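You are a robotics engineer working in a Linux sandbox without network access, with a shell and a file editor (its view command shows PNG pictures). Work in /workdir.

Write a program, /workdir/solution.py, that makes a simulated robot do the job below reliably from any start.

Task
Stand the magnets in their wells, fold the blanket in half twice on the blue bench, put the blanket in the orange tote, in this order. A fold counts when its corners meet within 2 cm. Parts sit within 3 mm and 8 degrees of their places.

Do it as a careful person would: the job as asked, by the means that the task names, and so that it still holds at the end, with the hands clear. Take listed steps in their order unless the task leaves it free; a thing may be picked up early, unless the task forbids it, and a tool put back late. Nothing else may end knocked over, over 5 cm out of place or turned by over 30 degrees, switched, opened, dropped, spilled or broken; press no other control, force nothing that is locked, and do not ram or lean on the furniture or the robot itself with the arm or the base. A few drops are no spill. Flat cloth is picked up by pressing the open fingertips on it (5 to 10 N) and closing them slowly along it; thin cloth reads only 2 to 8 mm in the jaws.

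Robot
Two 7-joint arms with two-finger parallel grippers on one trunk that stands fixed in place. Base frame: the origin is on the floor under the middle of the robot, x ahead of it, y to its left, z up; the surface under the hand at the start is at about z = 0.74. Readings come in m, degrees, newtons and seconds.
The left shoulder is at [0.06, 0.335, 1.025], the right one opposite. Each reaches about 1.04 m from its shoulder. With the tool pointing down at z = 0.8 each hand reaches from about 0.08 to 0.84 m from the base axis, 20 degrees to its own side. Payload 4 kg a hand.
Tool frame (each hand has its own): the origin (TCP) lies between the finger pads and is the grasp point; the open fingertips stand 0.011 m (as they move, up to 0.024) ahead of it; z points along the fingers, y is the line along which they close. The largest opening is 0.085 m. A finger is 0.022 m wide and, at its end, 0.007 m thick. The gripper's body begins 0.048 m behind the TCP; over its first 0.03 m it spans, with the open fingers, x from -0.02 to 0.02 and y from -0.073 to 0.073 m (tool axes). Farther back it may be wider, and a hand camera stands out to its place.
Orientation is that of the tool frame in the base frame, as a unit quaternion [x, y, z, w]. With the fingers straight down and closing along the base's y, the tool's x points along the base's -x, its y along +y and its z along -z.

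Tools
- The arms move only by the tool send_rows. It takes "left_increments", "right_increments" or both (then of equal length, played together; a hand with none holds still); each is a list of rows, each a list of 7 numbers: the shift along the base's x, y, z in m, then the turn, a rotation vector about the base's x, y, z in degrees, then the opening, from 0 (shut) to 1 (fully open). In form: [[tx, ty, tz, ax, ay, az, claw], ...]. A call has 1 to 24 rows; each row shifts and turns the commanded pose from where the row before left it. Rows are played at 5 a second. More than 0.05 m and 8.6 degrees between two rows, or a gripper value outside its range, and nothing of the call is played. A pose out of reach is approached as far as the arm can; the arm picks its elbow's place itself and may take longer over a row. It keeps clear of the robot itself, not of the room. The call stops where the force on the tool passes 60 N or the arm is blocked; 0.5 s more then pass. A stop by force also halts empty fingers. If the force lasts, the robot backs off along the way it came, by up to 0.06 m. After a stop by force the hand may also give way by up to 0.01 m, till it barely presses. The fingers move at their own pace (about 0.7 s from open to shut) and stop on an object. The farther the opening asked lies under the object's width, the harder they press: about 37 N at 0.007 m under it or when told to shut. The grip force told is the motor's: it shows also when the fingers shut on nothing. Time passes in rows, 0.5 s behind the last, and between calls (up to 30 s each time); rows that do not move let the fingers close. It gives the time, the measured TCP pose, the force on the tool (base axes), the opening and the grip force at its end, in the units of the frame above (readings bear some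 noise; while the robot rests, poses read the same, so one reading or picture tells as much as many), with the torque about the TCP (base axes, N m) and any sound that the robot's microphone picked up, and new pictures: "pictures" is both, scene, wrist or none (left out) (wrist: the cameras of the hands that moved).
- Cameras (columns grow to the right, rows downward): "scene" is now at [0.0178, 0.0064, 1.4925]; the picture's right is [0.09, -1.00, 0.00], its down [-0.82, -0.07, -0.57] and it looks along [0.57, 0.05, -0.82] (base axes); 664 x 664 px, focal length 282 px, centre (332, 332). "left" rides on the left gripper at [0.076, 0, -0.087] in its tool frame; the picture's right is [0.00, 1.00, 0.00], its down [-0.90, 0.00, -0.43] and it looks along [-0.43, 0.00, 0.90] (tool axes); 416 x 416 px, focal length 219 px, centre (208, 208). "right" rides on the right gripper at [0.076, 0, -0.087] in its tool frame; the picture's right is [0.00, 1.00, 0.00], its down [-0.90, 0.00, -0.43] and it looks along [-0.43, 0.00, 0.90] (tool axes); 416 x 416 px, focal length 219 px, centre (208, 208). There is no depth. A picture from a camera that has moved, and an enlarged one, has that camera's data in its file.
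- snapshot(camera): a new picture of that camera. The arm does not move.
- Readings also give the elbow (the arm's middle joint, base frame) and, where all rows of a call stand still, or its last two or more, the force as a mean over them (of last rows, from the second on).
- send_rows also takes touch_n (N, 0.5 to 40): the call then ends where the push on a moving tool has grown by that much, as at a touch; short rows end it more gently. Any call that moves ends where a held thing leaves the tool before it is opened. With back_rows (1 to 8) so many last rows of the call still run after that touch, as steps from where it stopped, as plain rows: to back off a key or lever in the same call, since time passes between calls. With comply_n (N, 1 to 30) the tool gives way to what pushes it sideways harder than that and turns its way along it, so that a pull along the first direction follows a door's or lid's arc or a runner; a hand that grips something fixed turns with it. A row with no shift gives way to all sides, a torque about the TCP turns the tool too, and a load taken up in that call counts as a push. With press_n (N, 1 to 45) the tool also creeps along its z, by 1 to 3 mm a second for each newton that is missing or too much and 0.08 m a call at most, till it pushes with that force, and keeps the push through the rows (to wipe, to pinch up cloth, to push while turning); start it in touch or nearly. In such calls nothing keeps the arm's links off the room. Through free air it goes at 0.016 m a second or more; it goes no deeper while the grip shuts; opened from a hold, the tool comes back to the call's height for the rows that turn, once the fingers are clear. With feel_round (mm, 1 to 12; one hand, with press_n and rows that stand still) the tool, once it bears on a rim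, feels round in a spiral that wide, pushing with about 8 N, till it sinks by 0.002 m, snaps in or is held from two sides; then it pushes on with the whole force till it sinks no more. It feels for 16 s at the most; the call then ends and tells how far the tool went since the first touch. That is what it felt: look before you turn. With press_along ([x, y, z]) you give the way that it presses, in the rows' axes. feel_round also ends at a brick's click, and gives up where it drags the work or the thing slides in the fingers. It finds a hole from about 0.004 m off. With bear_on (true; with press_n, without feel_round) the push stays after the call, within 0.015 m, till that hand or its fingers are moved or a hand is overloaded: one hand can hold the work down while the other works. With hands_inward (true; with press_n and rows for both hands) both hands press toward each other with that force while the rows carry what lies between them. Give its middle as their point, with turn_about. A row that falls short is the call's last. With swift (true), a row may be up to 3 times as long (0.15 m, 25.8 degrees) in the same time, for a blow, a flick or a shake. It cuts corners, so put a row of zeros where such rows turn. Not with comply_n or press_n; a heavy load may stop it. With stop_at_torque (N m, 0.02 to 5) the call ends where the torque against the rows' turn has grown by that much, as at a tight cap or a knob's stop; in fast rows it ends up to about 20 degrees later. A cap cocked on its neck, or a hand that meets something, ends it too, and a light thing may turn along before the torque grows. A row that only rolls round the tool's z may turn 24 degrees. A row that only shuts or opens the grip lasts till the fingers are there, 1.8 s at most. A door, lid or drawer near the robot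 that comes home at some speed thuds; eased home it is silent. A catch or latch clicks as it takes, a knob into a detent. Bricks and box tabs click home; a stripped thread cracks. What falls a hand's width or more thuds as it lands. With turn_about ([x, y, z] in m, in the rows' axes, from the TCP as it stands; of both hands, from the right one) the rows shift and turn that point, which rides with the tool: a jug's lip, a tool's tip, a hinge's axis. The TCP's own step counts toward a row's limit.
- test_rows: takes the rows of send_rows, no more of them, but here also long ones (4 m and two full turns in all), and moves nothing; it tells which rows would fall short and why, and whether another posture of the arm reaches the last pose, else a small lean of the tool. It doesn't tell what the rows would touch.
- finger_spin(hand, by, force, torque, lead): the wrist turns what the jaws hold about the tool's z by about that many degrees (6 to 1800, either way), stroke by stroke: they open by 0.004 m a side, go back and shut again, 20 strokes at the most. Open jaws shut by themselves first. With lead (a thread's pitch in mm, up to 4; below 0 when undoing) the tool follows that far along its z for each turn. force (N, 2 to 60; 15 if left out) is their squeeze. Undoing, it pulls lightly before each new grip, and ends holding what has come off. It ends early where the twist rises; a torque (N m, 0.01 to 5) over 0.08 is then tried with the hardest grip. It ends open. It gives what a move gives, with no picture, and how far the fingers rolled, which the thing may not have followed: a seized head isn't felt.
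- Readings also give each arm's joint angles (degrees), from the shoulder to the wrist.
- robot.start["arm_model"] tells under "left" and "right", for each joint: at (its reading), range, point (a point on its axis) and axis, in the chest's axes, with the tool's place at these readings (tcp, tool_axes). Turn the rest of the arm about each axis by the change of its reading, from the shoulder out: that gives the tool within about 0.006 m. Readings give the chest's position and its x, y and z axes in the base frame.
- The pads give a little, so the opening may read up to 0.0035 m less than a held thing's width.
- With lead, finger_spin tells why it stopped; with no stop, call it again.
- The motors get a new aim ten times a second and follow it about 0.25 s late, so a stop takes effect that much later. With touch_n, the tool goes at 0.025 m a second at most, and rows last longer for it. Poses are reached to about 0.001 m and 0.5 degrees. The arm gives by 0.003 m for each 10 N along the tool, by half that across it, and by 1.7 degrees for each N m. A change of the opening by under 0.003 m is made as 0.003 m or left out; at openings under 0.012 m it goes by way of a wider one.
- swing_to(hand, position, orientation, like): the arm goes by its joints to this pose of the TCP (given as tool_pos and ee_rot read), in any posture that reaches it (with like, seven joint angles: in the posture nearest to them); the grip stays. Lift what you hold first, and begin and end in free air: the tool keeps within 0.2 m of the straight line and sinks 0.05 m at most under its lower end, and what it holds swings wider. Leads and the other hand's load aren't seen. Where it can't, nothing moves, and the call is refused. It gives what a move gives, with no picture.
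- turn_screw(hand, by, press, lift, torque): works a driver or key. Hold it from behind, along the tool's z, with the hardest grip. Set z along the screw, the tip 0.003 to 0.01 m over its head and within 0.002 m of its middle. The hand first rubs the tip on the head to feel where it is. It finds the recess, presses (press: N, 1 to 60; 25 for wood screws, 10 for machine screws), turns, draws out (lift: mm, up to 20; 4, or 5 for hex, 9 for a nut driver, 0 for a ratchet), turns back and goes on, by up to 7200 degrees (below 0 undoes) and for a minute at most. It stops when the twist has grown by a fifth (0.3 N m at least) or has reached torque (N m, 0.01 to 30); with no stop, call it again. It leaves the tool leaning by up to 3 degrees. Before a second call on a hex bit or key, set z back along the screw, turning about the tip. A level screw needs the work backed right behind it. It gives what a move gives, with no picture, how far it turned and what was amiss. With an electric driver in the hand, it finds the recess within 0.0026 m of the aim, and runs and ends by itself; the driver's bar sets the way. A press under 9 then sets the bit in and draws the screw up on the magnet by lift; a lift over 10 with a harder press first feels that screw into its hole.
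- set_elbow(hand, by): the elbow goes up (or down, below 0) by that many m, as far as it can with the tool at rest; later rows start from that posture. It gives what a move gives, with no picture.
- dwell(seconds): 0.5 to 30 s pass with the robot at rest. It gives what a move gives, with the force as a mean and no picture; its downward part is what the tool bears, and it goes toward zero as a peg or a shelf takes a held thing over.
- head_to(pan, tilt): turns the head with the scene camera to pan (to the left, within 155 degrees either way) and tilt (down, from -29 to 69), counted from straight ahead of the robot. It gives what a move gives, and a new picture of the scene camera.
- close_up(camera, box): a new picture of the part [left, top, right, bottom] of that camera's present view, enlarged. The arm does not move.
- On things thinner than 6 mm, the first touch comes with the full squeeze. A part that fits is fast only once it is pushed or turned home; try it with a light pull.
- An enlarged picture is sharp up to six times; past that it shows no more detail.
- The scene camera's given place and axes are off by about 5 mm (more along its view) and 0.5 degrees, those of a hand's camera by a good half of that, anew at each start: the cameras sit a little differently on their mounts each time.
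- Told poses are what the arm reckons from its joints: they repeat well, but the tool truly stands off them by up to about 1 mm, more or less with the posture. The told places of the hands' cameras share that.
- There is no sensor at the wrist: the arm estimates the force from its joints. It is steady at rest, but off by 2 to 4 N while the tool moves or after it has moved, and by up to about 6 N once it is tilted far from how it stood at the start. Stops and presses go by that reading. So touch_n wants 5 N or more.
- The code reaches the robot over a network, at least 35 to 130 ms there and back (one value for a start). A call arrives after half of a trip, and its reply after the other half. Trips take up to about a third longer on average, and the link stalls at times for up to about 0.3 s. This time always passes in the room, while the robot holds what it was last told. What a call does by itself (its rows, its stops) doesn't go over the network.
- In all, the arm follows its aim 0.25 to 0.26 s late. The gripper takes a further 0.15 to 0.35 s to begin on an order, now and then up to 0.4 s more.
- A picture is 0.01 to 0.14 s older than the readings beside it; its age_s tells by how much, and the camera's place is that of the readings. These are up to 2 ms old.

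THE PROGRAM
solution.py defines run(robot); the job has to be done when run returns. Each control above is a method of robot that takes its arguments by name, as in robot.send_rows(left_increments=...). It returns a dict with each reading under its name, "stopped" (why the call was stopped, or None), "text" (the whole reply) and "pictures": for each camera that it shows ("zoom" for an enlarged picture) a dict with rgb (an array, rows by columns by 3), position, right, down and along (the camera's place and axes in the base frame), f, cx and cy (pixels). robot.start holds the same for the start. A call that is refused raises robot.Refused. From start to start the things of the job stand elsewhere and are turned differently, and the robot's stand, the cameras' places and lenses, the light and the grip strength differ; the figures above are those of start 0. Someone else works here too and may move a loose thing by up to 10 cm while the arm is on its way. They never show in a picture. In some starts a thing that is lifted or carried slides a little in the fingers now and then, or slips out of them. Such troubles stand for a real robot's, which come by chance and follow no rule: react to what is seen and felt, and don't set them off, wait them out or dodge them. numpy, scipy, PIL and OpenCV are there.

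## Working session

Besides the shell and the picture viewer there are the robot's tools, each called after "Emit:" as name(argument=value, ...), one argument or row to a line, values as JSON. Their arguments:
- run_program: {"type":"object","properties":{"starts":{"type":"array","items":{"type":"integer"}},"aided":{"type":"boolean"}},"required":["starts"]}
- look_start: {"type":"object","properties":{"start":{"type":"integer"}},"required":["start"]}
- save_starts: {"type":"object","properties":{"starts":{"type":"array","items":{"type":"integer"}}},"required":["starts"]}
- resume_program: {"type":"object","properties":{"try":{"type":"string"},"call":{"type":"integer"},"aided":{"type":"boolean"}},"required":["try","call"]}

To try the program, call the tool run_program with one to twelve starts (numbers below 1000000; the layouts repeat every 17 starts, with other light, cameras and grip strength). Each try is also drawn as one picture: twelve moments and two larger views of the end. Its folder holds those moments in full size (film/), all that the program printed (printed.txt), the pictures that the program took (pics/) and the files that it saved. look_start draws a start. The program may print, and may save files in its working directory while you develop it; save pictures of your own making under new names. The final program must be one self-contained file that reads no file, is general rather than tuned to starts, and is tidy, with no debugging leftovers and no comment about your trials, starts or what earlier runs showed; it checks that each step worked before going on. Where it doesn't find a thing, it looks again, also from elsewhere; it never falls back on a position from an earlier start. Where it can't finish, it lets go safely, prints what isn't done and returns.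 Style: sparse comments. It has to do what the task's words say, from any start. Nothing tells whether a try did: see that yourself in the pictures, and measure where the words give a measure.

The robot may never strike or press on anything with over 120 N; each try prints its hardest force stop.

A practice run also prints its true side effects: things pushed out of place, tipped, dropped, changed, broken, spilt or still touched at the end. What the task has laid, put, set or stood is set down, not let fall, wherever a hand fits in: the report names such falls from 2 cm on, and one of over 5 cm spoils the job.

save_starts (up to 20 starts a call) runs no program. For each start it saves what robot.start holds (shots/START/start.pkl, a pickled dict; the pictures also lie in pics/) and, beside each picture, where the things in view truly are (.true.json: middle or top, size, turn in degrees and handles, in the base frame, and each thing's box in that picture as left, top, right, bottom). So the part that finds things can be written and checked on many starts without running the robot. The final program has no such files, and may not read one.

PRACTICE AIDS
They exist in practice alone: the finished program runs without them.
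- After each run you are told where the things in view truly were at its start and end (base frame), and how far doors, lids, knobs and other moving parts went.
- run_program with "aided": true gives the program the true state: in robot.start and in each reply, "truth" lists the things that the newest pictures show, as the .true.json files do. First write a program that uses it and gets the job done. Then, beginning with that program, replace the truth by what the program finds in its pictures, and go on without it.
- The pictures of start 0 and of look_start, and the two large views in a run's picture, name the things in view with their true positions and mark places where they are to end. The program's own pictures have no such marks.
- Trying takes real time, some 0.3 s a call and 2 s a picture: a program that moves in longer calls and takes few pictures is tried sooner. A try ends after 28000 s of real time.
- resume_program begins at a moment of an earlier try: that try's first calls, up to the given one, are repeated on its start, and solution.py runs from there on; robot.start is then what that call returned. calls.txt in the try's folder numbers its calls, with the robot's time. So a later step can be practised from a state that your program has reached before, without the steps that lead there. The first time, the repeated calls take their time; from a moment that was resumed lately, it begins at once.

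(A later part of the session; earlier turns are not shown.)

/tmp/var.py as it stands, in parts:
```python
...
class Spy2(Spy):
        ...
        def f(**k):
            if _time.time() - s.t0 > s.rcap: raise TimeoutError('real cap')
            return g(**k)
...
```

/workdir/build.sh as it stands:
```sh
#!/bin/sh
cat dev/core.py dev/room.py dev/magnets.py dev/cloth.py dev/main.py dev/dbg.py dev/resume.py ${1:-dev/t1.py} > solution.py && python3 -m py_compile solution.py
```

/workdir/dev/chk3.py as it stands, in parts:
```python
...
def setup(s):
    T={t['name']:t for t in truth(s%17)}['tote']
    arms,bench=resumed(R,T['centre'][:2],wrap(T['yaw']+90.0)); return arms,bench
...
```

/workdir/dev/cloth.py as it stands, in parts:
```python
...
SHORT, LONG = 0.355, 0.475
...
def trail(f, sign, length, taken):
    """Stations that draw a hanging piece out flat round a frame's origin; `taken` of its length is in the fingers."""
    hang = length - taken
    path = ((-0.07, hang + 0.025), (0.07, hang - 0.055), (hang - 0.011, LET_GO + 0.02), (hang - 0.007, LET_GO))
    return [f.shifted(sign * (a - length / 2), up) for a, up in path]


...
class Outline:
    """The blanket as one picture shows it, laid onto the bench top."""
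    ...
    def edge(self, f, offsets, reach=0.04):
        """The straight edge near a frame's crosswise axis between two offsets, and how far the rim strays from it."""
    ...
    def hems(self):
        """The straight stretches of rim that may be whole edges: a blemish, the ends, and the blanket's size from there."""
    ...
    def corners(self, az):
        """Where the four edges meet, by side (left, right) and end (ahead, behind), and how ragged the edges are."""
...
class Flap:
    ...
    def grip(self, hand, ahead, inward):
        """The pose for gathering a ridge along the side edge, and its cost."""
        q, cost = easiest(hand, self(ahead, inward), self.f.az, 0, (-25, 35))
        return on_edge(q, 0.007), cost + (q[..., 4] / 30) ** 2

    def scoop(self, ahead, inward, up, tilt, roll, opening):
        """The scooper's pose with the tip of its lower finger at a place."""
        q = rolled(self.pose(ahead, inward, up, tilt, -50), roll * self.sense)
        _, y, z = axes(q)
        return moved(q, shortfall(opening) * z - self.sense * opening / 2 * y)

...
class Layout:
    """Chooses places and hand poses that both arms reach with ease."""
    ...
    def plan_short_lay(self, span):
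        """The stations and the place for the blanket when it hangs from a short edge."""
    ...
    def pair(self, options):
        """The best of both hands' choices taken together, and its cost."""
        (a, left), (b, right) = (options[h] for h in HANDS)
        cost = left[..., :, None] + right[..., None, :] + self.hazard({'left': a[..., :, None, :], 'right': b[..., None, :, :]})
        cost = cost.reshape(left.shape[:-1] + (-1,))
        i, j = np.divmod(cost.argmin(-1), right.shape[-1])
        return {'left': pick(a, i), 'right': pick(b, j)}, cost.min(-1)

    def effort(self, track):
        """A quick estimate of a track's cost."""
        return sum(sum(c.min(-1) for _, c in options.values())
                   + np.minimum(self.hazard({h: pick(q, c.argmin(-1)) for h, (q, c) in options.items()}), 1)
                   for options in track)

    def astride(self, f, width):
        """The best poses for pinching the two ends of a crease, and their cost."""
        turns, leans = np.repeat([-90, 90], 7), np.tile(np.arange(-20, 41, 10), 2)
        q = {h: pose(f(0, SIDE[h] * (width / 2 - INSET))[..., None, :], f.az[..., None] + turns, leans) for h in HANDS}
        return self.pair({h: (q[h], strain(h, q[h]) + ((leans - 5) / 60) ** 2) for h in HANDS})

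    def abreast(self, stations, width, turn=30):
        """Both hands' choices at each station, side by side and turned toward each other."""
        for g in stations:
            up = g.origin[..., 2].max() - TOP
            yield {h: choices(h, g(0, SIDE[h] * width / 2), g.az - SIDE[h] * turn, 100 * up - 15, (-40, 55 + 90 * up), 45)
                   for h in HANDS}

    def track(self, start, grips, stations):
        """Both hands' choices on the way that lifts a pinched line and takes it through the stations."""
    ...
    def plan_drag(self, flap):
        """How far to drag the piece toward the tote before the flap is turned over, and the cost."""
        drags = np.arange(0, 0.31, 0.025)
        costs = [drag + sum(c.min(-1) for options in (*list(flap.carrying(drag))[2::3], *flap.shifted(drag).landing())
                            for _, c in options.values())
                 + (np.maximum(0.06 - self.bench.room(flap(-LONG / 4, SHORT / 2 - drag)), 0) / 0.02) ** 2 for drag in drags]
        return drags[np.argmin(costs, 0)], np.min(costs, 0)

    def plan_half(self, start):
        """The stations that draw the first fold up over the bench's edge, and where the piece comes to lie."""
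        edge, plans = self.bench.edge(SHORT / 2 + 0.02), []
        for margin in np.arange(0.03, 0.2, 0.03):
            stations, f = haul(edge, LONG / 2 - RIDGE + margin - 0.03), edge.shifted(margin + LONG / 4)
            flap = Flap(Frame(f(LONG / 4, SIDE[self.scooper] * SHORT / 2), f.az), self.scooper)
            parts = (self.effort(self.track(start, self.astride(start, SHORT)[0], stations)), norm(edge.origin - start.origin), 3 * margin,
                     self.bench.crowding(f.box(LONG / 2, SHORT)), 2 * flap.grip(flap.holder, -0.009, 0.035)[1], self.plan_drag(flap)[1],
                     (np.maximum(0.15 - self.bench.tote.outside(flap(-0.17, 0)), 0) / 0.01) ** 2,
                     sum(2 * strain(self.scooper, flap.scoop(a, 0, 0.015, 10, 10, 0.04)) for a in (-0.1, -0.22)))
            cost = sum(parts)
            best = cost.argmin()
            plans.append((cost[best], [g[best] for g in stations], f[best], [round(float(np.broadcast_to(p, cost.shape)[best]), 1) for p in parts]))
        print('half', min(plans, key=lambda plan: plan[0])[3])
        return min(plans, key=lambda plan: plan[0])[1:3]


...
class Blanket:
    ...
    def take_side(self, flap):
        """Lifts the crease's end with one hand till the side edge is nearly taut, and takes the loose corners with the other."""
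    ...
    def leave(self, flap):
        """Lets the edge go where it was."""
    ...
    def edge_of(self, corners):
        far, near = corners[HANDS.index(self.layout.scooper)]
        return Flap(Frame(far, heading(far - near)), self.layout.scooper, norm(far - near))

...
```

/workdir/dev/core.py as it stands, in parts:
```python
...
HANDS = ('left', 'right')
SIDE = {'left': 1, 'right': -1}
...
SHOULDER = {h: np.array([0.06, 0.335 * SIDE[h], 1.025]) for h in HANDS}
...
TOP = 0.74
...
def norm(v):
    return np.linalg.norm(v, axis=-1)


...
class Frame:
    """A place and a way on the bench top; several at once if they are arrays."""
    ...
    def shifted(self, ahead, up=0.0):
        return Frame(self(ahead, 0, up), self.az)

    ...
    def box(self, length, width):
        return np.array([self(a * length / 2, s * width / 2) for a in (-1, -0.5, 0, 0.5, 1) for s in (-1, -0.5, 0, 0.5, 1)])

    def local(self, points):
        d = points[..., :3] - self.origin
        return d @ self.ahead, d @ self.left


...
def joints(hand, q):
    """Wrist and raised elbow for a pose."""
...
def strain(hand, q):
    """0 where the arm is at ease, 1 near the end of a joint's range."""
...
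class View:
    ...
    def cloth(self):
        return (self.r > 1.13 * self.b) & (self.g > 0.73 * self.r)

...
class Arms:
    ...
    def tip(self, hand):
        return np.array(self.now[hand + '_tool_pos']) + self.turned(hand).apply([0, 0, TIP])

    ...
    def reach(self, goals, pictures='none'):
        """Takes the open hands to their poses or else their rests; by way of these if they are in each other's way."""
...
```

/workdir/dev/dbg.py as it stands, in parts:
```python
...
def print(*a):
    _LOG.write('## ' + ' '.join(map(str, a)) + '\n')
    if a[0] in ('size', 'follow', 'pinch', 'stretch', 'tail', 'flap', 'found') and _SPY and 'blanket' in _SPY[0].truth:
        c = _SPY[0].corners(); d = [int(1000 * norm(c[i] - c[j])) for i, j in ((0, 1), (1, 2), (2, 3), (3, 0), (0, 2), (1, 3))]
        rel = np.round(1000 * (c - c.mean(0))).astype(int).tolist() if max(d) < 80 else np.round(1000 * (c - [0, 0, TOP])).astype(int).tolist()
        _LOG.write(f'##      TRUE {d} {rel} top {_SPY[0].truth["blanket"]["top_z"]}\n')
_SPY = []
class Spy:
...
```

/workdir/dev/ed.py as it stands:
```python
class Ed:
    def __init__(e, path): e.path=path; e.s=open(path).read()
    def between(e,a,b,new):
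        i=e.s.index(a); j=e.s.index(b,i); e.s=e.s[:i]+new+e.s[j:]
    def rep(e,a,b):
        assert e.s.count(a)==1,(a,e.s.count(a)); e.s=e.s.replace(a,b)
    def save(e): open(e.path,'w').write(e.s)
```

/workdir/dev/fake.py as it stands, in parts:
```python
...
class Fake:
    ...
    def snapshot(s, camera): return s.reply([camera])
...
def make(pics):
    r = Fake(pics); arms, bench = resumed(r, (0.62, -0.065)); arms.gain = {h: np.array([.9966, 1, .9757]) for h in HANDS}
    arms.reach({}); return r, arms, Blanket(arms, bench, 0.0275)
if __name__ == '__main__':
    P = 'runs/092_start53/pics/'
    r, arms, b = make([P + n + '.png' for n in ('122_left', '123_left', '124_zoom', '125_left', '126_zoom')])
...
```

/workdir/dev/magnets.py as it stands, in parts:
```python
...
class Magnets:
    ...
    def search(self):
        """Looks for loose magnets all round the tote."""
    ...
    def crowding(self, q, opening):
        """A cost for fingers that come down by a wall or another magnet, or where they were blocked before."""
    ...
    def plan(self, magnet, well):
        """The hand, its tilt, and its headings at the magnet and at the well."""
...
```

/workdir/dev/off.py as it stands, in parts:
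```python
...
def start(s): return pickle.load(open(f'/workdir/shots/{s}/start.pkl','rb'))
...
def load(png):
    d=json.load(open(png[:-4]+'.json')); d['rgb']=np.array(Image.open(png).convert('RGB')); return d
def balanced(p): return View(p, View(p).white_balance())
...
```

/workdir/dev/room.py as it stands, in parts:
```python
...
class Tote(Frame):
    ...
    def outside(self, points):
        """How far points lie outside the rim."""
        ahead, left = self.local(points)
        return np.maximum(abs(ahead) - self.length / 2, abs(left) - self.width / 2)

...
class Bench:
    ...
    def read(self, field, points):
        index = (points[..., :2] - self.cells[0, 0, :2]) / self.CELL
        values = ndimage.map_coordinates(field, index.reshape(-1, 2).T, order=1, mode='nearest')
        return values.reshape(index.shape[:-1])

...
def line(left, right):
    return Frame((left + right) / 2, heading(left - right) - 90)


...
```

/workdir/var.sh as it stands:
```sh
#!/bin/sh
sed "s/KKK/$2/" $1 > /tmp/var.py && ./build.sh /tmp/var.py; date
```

```bash
cd /workdir && cat > dev/l4.py <<'EOF'
exec(open('/workdir/dev/chk3.py').read().split("if __name__")[0])
def show(L,stations,span,turn):
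    for o in L.abreast(stations,span,turn):
        p,c=L.pair(o)
        print('   %.1f'%c, *[(h[0],np.round(p[h],2).tolist(),round(float(norm(joints(h,p[h])[0]-SHOULDER[h])),3),round(float(strain(h,p[h])),1)) for h in HANDS])
for s in (4,7,9,2):
    arms,bench=setup(s); L=Layout(bench); f=L.rough; print(s,f.origin,f.az,L.picker)
    show(L,[f.shifted(0,0.4)],SHORT-0.11,60)
    if s==4:
      for span in (0.36,0.41):
        show(L,trail(Frame(f(0, SIDE[L.picker] * (LONG - 0.1 - span) / 2), f.az),-1,SHORT,0.04),span,60); print()
      st,g=L.plan_short_lay(0.28); print(g.origin,g.az); show(L,st,0.28,60)
EOF
python3 dev/l4.py 2>&1 | cut -c1-220; grep -n -B2 -A14 '^def joints' dev/core.py; grep -n -A26 '    def at_ease' dev/core.py;  grep -n -A22 '    def travel' dev/core.py; grep -B12 -m1 '^\[164\]' runs/093_start106/log.txt | grep '^\[' | cut -c1-300
```

```text
rough [(24.1, 'left', 45.0), (126.9, 'right', -37.5)]
4 [ 0.586 -0.444  0.74 ] 45.0 left
   1.1 ('l', [0.5, -0.36, 1.14, -60.0, 60.0, 0.0], 0.602, 0.0) ('r', [0.67, -0.53, 1.14, 120.0, -35.0, 0.0], 0.647, 0.3)
   3.4 ('l', [0.63, -0.14, 1.08, -30.0, 35.0, 0.0], 0.641, 0.0) ('r', [0.88, -0.39, 1.08, 150.0, -40.0, 0.0], 0.71, 2.7)
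   0.8 ('l', [0.53, -0.24, 1.0, -45.0, 35.0, 0.0], 0.602, 0.0) ('r', [0.78, -0.49, 1.0, 120.0, -40.0, 0.0], 0.659, 0.2)
   0.4 ('l', [0.36, -0.4, 0.81, -60.0, 30.0, 0.0], 0.635, 0.0) ('r', [0.62, -0.66, 0.81, 75.0, -10.0, 0.0], 0.641, 0.0)
   0.4 ('l', [0.36, -0.4, 0.79, -60.0, 30.0, 0.0], 0.635, 0.0) ('r', [0.62, -0.66, 0.79, 75.0, -10.0, 0.0], 0.636, 0.0)

   19.8 ('l', [0.63, -0.14, 1.08, -30.0, 35.0, 0.0], 0.641, 0.0) ('r', [0.92, -0.43, 1.08, 150.0, -40.0, 0.0], 0.741, 19.1)
   1.1 ('l', [0.53, -0.24, 1.0, -45.0, 30.0, 0.0], 0.631, 0.0) ('r', [0.82, -0.53, 1.0, 120.0, -40.0, 0.0], 0.691, 0.6)
   0.5 ('l', [0.36, -0.4, 0.81, -60.0, 35.0, 0.0], 0.61, 0.0) ('r', [0.65, -0.69, 0.81, 90.0, -25.0, 0.0], 0.637, 0.0)
   0.5 ('l', [0.36, -0.4, 0.79, -60.0, 30.0, 0.0], 0.635, 0.0) ('r', [0.65, -0.69, 0.79, 90.0, -20.0, 0.0], 0.644, 0.1)

short [8.3, 12.9, 1246.6]
[ 0.616 -0.339  0.74 ] 45.0
   2.2 ('l', [0.3, -0.46, 1.2, -60.0, 65.0, 0.0], 0.624, 0.0) ('r', [0.5, -0.66, 1.2, 120.0, -40.0, 0.0], 0.559, 0.8)
   0.7 ('l', [0.4, -0.36, 1.12, -60.0, 45.0, 0.0], 0.63, 0.0) ('r', [0.6, -0.56, 1.12, 105.0, -25.0, 0.0], 0.644, 0.1)
   0.8 ('l', [0.65, -0.11, 0.81, -30.0, 30.0, 0.0], 0.576, 0.0) ('r', [0.85, -0.31, 0.81, 135.0, -35.0, 0.0], 0.674, 0.4)
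   0.9 ('l', [0.65, -0.11, 0.79, -30.0, 30.0, 0.0], 0.574, 0.0) ('r', [0.85, -0.3, 0.79, 135.0, -35.0, 0.0], 0.676, 0.4)
rough [(0.2, 'left', 0.0), (0.3, 'right', 0.0)]
7 [ 0.515 -0.05   0.74 ] 0.0 left
   0.0 ('l', [0.52, 0.07, 1.14, -60.0, 25.0, 0.0], 0.584, 0.0) ('r', [0.52, -0.17, 1.14, 60.0, 25.0, 0.0], 0.569, 0.0)
rough [(0.1, 'left', 0.0), (0.7, 'right', -7.5)]
9 [ 0.48 -0.1   0.74] 0.0 left
   0.0 ('l', [0.48, 0.02, 1.14, -60.0, 25.0, 0.0], 0.576, 0.0) ('r', [0.48, -0.22, 1.14, 75.0, 25.0, 0.0], 0.567, 0.0)
rough [(476.4, 'left', 7.5), (1.4, 'right', 0.0)]
2 [0.615 0.335 0.74 ] 0.0 right
   0.1 ('l', [0.62, 0.46, 1.14, -45.0, 35.0, 0.0], 0.627, 0.0) ('r', [0.62, 0.21, 1.14, 60.0, 50.0, 0.0], 0.631, 0.0)
127-
128-
129:def joints(hand, q):
130-    """Wrist and raised elbow for a pose."""
131-    wrist = q[..., :3] - WRIST_TO_TIP * axes(q)[2]
132-    span = norm(wrist - SHOULDER[hand])[..., None]
133-    along = (wrist - SHOULDER[hand]) / span
134-    foot = np.clip((UPPER_ARM ** 2 - FOREARM ** 2 + span ** 2) / (2 * span), 0, UPPER_ARM)
135-    lift = unit(UP - along[..., 2:] * along)
136-    return wrist, SHOULDER[hand] + foot * along + np.sqrt(UPPER_ARM ** 2 - foot ** 2) * lift
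137-
138-
139-def posture(hand, q):
140-    """Rough joint angles for a pose, with the elbow up."""
141-    wrist, elbow = joints(hand, q)
142-    az = outward(hand, wrist)
143-    upper, fore, tool = (math.degrees(math.atan2(v @ way(az), v[2])) % 360
489:    def at_ease(self, hand):
490-        angles = self.now[hand + '_joint angles']
491-        sag = norm(self.now[hand + '_elbow'] - joints(hand, self.pose(hand))[1])
492-        return sag < 0.12 and angles[5] > 0 and max(abs(angles[2]), abs(angles[4])) < 80
493-
494-    def grip(self, hands, opening):
495-        for h in hands:
496-            self.claw[h] = min(opening / STROKE, 1.0)
497-        self.play({h: [[0] * 6 + [self.claw[h]]] for h in hands})
498-
499-    def rest_pose(self, hand):
500-        return resting(hand, self.focus)
501-
502-    def rise(self, *hands, z=0.88):
503-        low = {h: [in_reach(h, at(self.pose(h), z))] for h in hands if self.tip(h)[2] < z - 0.01}
504-        if low:
505-            self.glide(low, close=True)
506-
507-    def withdraw(self, hand):
508-        """One hand opens and goes to its rest."""
509-        if self.claw[hand] < 1:
510-            self.grip([hand], STROKE)
511-        self.rise(hand, z=0.92)
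512-        if not self.at_ease(hand):
513-            self.swing(hand, self.rest_pose(hand))
514-        elif norm(self.tip(hand) - self.rest_pose(hand)[:3]) > 0.01:
515-            self.go(hand, self.rest_pose(hand))
482:    def travel(self, hand, *points, **options):
483-        """Goes through free air; by the joints if rows do not get there."""
484-        try:
485-            self.go(hand, *points, **options)
486-        except Setback:
487-            self.swing(hand, points[-1])
488-
489-    def at_ease(self, hand):
490-        angles = self.now[hand + '_joint angles']
491-        sag = norm(self.now[hand + '_elbow'] - joints(hand, self.pose(hand))[1])
492-        return sag < 0.12 and angles[5] > 0 and max(abs(angles[2]), abs(angles[4])) < 80
493-
494-    def grip(self, hands, opening):
495-        for h in hands:
496-            self.claw[h] = min(opening / STROKE, 1.0)
497-        self.play({h: [[0] * 6 + [self.claw[h]]] for h in hands})
498-
499-    def rest_pose(self, hand):
500-        return resting(hand, self.focus)
501-
502-    def rise(self, *hands, z=0.88):
503-        low = {h: [in_reach(h, at(self.pose(h), z))] for h in hands if self.tip(h)[2] < z - 0.01}
504-        if low:
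[161] send_rows lift<pinch<take_flap<lay_roughly<unfold t=344.3 real=1076  | l [ 0.5606 -0.2824  0.7488] F[-0.4, -0.6, 6.2] gap 0.0029 g6.1 q[ 24  74 -39  55   3  35  63]
[162] send_rows lift<pinch<take_flap<lay_roughly<unfold t=345.3 real=1080  | l [ 0.5586 -0.2815  0.7687] F[-1.1, -1.3, 0.4] gap 0.0029 g6.3 q[ 24  72 -38  56   3  36  62]
[163] send_rows shed_flap<holds_edge<lay_roughly<unfold<fold_and_store t=349.3 real=1108  | l [ 0.4714 -0.4953  1.1987] F[-3.7, -2.7, 0.6] gap 0.0029 g6.2 q[64 44  1 48 -4 17  3] | r [ 0.4188 -0.6222  0.8298] F[0.7, 0.4, 2.9] gap 0.0019 g32.0 q[-102   66  -74  101   36   49   62]
[164] send_rows carry<holds_edge<lay_roughly<unfold<fold_and_store t=352.8 real=1132  | l [ 0.4884 -0.3451  1.1405] F[-2.6, -1.9, 1.2] gap 0.0024 g6.2 q[ 72  35  18  59   4  39 -18] | r [ 0.6613 -0.5199  1.1402] F[2.1, -2.7, -1.8] gap 0.0019 g31.8 q[-65  72 -94  45  12  84  71]
```

```bash
cd /workdir && cat > /tmp/e.py <<'EOF'
exec(open('dev/ed.py').read())
e=Ed('dev/cloth.py')
e.rep("100 * up - 15, (-40, 55 + 90 * up), 45)\n                   for h in HANDS}","100 * up - 15, (-40, 55 + 90 * up),\n                              turn + 15) for h in HANDS}")
e.save()
EOF
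python3 /tmp/e.py; cat dev/off.py | head -20; time python3 dev/l4.py 2>&1 | cut -c1-220; cat > dev/tri.py <<'EOF'
exec(open('/workdir/dev/chk3.py').read().split("if __name__")[0])
for s,f in ((104,'266_left'),(104,'321_left'),(111,'141_right'),(111,'233_right'),(107,'294_left')):
    arms,bench=setup(s); print('==',s,f)
    o=Outline(balanced(load(f'runs/093_start{s}/pics/{f}.png')),bench,bench.tote(0,0.4))
    ends=cv2.approxPolyDP(o.rim[:, :2].astype(np.float32), 0.012, True)[:, 0]; ends = np.c_[ends, np.full(len(ends), TOP)]
    for a,b in zip(ends,np.roll(ends,1,0)):
        if line(a, b).local(o.centre)[0] < 0: a,b=b,a
        if norm(a-b)>0.1: print('   side',a[:2],b[:2],'%.3f depth %.3f'%(norm(a-b),line(a,b).local(o.rim)[0].max()))
    print([round(h[0],1) for h in o.hems()])
arms,bench=setup(109); o=Outline(balanced(load('runs/093_start109/pics/249_right.png')),bench,bench.tote(0,0),z=TOP+0.006); print(o.corners(0))
EOF
python3 dev/tri.py
```

```text
import sys, json, time, pickle, glob
exec(''.join(open(f'/workdir/dev/{f}.py').read() for f in ('core','room','magnets','cloth')))
from PIL import Image
np.set_printoptions(precision=4,suppress=True,linewidth=200,legacy='1.25')
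def start(s): return pickle.load(open(f'/workdir/shots/{s}/start.pkl','rb'))
def truth(s,cam='scene'):
    d=json.load(open(f'/workdir/shots/{s}/pics/000_{cam}.true.json')); return d if isinstance(d,list) else d['things']
def load(png):
    d=json.load(open(png[:-4]+'.json')); d['rgb']=np.array(Image.open(png).convert('RGB')); return d
def balanced(p): return View(p, View(p).white_balance())
def tool_of(p, hand='right'):
    S=start(0); q=S['pictures'][hand]; R0=Rotation.from_quat(S[hand+'_ee_rot']).as_matrix()
    A0=np.array([q['right'],q['down'],q['along']]); A=np.array([p['right'],p['down'],p['along']])
    R=A.T@A0@R0; off=R0.T@(np.array(q['position'])-S[hand+'_tool_pos'])
    return np.array(p['position'])-R@off, Rotation.from_matrix(R)
def calibrated(run, hand='right'):
    fs=sorted(glob.glob(f'{run}/pics/*_{hand}.png'))[1:]
    gain=View(load(fs[0])).white_balance(); sh=[]
    for f in fs:
        p=load(f); x=View(p).mount_error(*tool_of(p,hand),0.0852)
rough [(9.3, 'left', 52.5), (77.3, 'right', -45.0)]
4 [ 0.631 -0.429  0.74 ] 52.5 left
   0.6 ('l', [0.53, -0.35, 1.14, -37.5, 60.0, 0.0], 0.635, 0.0) ('r', [0.73, -0.5, 1.14, 37.5, 55.0, 0.0], 0.64, 0.0)
   0.8 ('l', [0.63, -0.12, 1.08, -22.5, 35.0, 0.0], 0.639, 0.0) ('r', [0.92, -0.34, 1.08, 37.5, 70.0, 0.0], 0.662, 0.1)
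   0.7 ('l', [0.55, -0.23, 1.0, -22.5, 35.0, 0.0], 0.632, 0.0) ('r', [0.83, -0.45, 1.0, 37.5, 55.0, 0.0], 0.645, 0.0)
   0.6 ('l', [0.4, -0.42, 0.81, -67.5, 35.0, 0.0], 0.637, 0.0) ('r', [0.69, -0.63, 0.81, 97.5, -25.0, 0.0], 0.638, 0.1)
   0.6 ('l', [0.4, -0.42, 0.79, -67.5, 35.0, 0.0], 0.637, 0.0) ('r', [0.69, -0.64, 0.79, 97.5, -25.0, 0.0], 0.634, 0.1)

   1.4 ('l', [0.63, -0.12, 1.08, -22.5, 35.0, 0.0], 0.639, 0.0) ('r', [0.96, -0.37, 1.08, 37.5, 75.0, 0.0], 0.697, 0.5)
   1.0 ('l', [0.55, -0.23, 1.0, -22.5, 35.0, 0.0], 0.632, 0.0) ('r', [0.87, -0.48, 1.0, 37.5, 65.0, 0.0], 0.67, 0.2)
   0.8 ('l', [0.4, -0.42, 0.81, -67.5, 35.0, 0.0], 0.637, 0.0) ('r', [0.73, -0.66, 0.81, 97.5, -35.0, 0.0], 0.662, 0.2)
   0.7 ('l', [0.4, -0.42, 0.79, -67.5, 35.0, 0.0], 0.637, 0.0) ('r', [0.73, -0.67, 0.79, 97.5, -35.0, 0.0], 0.659, 0.1)

short [5.2, 4.2, 1210.4]
[ 0.616 -0.339  0.74 ] 45.0
   0.7 ('l', [0.73, -0.02, 1.2, -30.0, 50.0, 0.0], 0.64, 0.0) ('r', [0.93, -0.22, 1.2, 30.0, 75.0, 0.0], 0.65, 0.0)
   0.4 ('l', [0.63, -0.12, 1.12, -30.0, 40.0, 0.0], 0.63, 0.0) ('r', [0.83, -0.32, 1.12, 30.0, 50.0, 0.0], 0.643, 0.0)
   0.3 ('l', [0.38, -0.37, 0.81, -45.0, 30.0, 0.0], 0.628, 0.0) ('r', [0.58, -0.57, 0.81, 75.0, -5.0, 0.0], 0.58, 0.0)
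   0.3 ('l', [0.38, -0.37, 0.79, -60.0, 25.0, 0.0], 0.642, 0.0) ('r', [0.58, -0.57, 0.79, 90.0, -15.0, 0.0], 0.548, 0.0)
rough [(0.2, 'left', 0.0), (0.3, 'right', 0.0)]
7 [ 0.515 -0.05   0.74 ] 0.0 left
   0.0 ('l', [0.52, 0.07, 1.14, -60.0, 25.0, 0.0], 0.584, 0.0) ('r', [0.52, -0.17, 1.14, 60.0, 25.0, 0.0], 0.569, 0.0)
rough [(0.1, 'left', 0.0), (0.7, 'right', -7.5)]
9 [ 0.48 -0.1   0.74] 0.0 left
   0.0 ('l', [0.48, 0.02, 1.14, -60.0, 25.0, 0.0], 0.576, 0.0) ('r', [0.48, -0.22, 1.14, 75.0, 25.0, 0.0], 0.567, 0.0)
rough [(412.1, 'left', 67.5), (1.4, 'right', 0.0)]
2 [0.615 0.335 0.74 ] 0.0 right
   0.1 ('l', [0.62, 0.46, 1.14, -45.0, 35.0, 0.0], 0.627, 0.0) ('r', [0.62, 0.21, 1.14, 60.0, 50.0, 0.0], 0.631, 0.0)
== 104 266_left
   side [0.433 0.511] [0.449 0.184] 0.327 depth 0.236
   side [0.437 0.113] [0.638 0.12 ] 0.201 depth 0.468
   side [0.689 0.116] [0.575 0.306] 0.222 depth 0.218
   side [0.572 0.347] [0.488 0.47 ] 0.149 depth 0.243
[]
== 104 321_left
   side [0.431 0.484] [0.452 0.301] 0.184 depth 0.192
   side [0.452 0.301] [0.446 0.115] 0.186 depth 0.222
   side [0.446 0.115] [0.613 0.108] 0.167 depth 0.459
   side [0.668 0.102] [0.558 0.336] 0.258 depth 0.196
   side [0.562 0.379] [0.498 0.465] 0.107 depth 0.248
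[]
== 111 141_right
   side [ 0.35  -0.256] [ 0.449 -0.113] 0.174 depth 0.255
   side [ 0.425 -0.079] [0.549 0.117] 0.233 depth 0.211
   side [0.465 0.115] [0.302 0.12 ] 0.164 depth 0.467
   side [0.315 0.027] [ 0.293 -0.255] 0.283 depth 0.227
[]
== 111 233_right
   side [ 0.332 -0.343] [ 0.371 -0.243] 0.108 depth 0.203
   side [ 0.371 -0.243] [ 0.595 -0.019] 0.316 depth 0.304
   side [0.611 0.041] [0.289 0.105] 0.329 depth 0.438
   side [0.311 0.056] [ 0.275 -0.245] 0.304 depth 0.302
hem 0.355 0.026 1.65 0.061 True -102.10501183759118 [0.45  0.076 0.74 ]
[12.8]
== 107 294_left
   side [ 0.389 -0.091] [ 0.688 -0.112] 0.301 depth 0.465
   side [ 0.695 -0.052] [0.548 0.167] 0.264 depth 0.285
   side [0.548 0.167] [0.438 0.294] 0.168 depth 0.296
   side [0.398 0.373] [0.354 0.221] 0.159 depth 0.414
   side [0.354 0.221] [0.384 0.018] 0.205 depth 0.298
hem 0.355 0.054 0.57 0.163 True 85.43009793866193 [ 0.538 -0.103  0.74 ]
[12.3]
(array([[[ 0.665, -0.37 ,  0.74 ],
        [ 0.423, -0.352,  0.74 ]],

       [[ 0.655, -0.546,  0.74 ],
        [ 0.417, -0.539,  0.74 ]]]), array([0.001, 0.001, 0.001, 0.001]))
real	0m8.449s
user	0m6.653s
sys	0m2.001s
```

```bash
cd /workdir && cat > dev/fake2.py <<'EOF'
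exec(open('/workdir/dev/fake.py').read().split("if __name__ == '__main__':\n    P")[0])
r, arms, b = make(['runs/093_start110/pics/180_right.png'])
c=np.array([[[0.6699,0.5619,TOP],[0.4356,0.562,TOP]],[[0.6664,0.2101,TOP],[0.4314,0.2049,TOP]]])
flap=b.edge_of(c)
b.take_side(flap); print('ok',arms.tip('left'),arms.tip('right'),r.st['time'])
arms.claw={h:1.0 for h in HANDS}; arms.reach({})
g=Arms.gap; Arms.gap=lambda s,h: 0.0 if h=='right' else g(s,h)
try: b.take_side(flap)
except Setback as e: print('setback',e); b.leave(flap)
print(arms.tip('left'),arms.tip('right'),r.st['time'])
EOF
python3 dev/fake2.py 2>&1 | cut -c1-160 | tail -32; python3 dev/fake.py 2>&1 | tail -3 | cut -c1-150
cat > dev/t41.py <<'EOF'

_run = run
class Spy2(Spy):
    def __getattr__(s, name):
        g = Spy.__getattr__(s, name)
        def f(**k):
            if _time.time() - s.t0 > s.rcap: raise TimeoutError('real cap')
            return g(**k)
        return f
Blanket.late = lambda self: _time.time() - _SPY[0].t0 > KKK - 650
def run(robot):
    robot = Spy2(robot); robot.rcap = KKK
    try:
        _run(robot)
    except Exception:
        print(_tb.format_exc())
        robot.cap = 1e9; robot.rcap = 1e9
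        robot.snapshot(camera='scene')
EOF
./var.sh dev/t41.py 4400; grep -o 'real=[0-9]*' runs/093_start101/log.txt | tail -1; ls -l --time-style=full-iso runs/093_start1*/film.png | awk '{print $7}' | sort | tail -1; for s in 101 103 104 105 106 107 108 109 110 111; do grep -o 'real=[0-9]*' runs/093_start$s/log.txt | tail -1; done | tr '\n' ' '
```

```text
rough [(412.1, 'left', 67.5), (1.4, 'right', 0.0)]
pinch [(0.011858823529411765, 8)]
lifted [(0.004, 30)]
lifted [(0.004, 30)]
found [0.446 0.189 0.74 ] 0.01452682973471394 -0.016594143686031737
found [0.446 0.189 0.74 ] 0.01452682973471394 -0.016594143686031737
pinch 0.004 0.004 [0.452 0.219 0.754]
ok [0.648 0.266 0.78 ] [0.452 0.219 0.754] 33.2
pinch [(0.011858823529411765, 8)]
lifted [(0.004, 30)]
lifted [(0.004, 30)]
found [0.446 0.189 0.74 ] 0.01452682973471394 -0.016594143686031737
found [0.446 0.189 0.74 ] 0.01452682973471394 -0.016594143686031737
pinch 0.004 0.0 [0.452 0.219 0.754]
SETBACK scoop 62.6
found [0.446 0.189 0.74 ] 0.01452682973471394 -0.016594143686031737
found [0.446 0.189 0.74 ] 0.01452682973471394 -0.016594143686031737
pinch 0.004 0.0 [0.452 0.219 0.754]
SETBACK scoop 79.20000000000002
found [0.446 0.189 0.74 ] 0.01452682973471394 -0.016594143686031737
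found [0.446 0.189 0.74 ] 0.01452682973471394 -0.016594143686031737
pinch 0.004 0.0 [0.452 0.219 0.754]
SETBACK scoop 95.80000000000003
setback did not get both corners
[0.647 0.205 0.88 ] [0.413 0.124 0.95 ] 109.80000000000001
follow [0.004, 0.004]
follow [0.004, 0.004]
[0.559 0.375 0.74 ]
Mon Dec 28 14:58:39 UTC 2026
real=2424
00:00:00.000000000
real=2424 real=2347 real=2387 real=2570 real=2448 real=1985 real=2312 real=2368 real=2366 real=2421 
```

```bash
cd /workdir && cat > dev/tidy.py <<'EOF'
import re, ast, sys
src=''.join(open(f'dev/{f}.py').read() for f in ('core','room','magnets','cloth','main'))
src=''.join(l for l in src.splitlines(True) if not re.match(r"\s*print\('",l))
a=src.index("            parts = (self.effort(self.track(start, self.astride"); b=src.index("        return min(plans, key=lambda plan: plan[0])[1:3]\n")
src=src[:a]+'''            cost = (self.effort(self.track(start, self.astride(start, SHORT)[0], stations)) + norm(edge.origin - start.origin)
                    + 3 * margin + self.bench.crowding(f.box(LONG / 2, SHORT)) + 2 * flap.grip(flap.holder, -0.009, 0.035)[1]
                    + self.plan_drag(flap)[1] + (np.maximum(0.15 - self.bench.tote.outside(flap(-0.17, 0)), 0) / 0.01) ** 2
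                    + sum(2 * strain(self.scooper, flap.scoop(a, 0, 0.015, 10, 10, 0.04)) for a in (-0.1, -0.22)))
            best = cost.argmin()
            plans.append((cost[best], [g[best] for g in stations], f[best]))
'''+src[b:].replace("[1:3]\n","[1:]\n",1)
tree=ast.parse(src)
open(sys.argv[1],'w').write(src)
loads={n.id for n in ast.walk(tree) if isinstance(n,ast.Name) and isinstance(n.ctx,ast.Load)}|{n.attr for n in ast.walk(tree) if isinstance(n,ast.Attribute) and isinstance(n.ctx,ast.Load)}
for n in ast.walk(tree):
    if isinstance(n,(ast.FunctionDef,ast.ClassDef)) and n.name not in loads and not n.name.startswith('__') and n.name!='run': print('unused def',n.name)
    if isinstance(n,ast.FunctionDef):
        st={m.id for m in ast.walk(n) if isinstance(m,ast.Name) and isinstance(m.ctx,ast.Store)}|{x.arg for x in n.args.args}
        ld={m.id for m in ast.walk(n) if isinstance(m,ast.Name) and isinstance(m.ctx,ast.Load)}
        if st-ld-{'_','self'}: print('unused in',n.name,st-ld-{'_','self'})
    if isinstance(n,ast.Attribute) and isinstance(n.ctx,ast.Store) and n.attr not in loads: print('unused attr',n.attr)
    if isinstance(n,ast.ExceptHandler) and n.name and not any(isinstance(m,ast.Name) and m.id==n.name for m in ast.walk(n)): print('unused exc',n.lineno)
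for n in tree.body:
    if isinstance(n,ast.Assign):
        for m in ast.walk(n):
            if isinstance(m,ast.Name) and isinstance(m.ctx,ast.Store) and m.id not in loads: print('unused const',m.id)
    if isinstance(n,(ast.Import,ast.ImportFrom)):
        for x in n.names:
            if (x.asname or x.name) not in loads: print('unused import',x.name)
print([l.strip() for l in src.splitlines() if re.search(r'print|_tb|truth|open\(',l)], len(src.splitlines()), max(map(len,src.splitlines())))
EOF
python3 dev/tidy.py /tmp/final.py; ./var.sh dev/t41.py 4650
```

```text
['def frames(self, footprint, turns, count=400):', 'lack = np.max([margin - self.bench.room(every(a, s)) for a, s, margin in footprint], 0)', "print(f'Not done: the folds; their corners lie {100 * miss:.1f} cm apart.')", "print(f'Not done: {undone}; {setback}.')"] 1997 138
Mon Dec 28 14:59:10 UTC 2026
```

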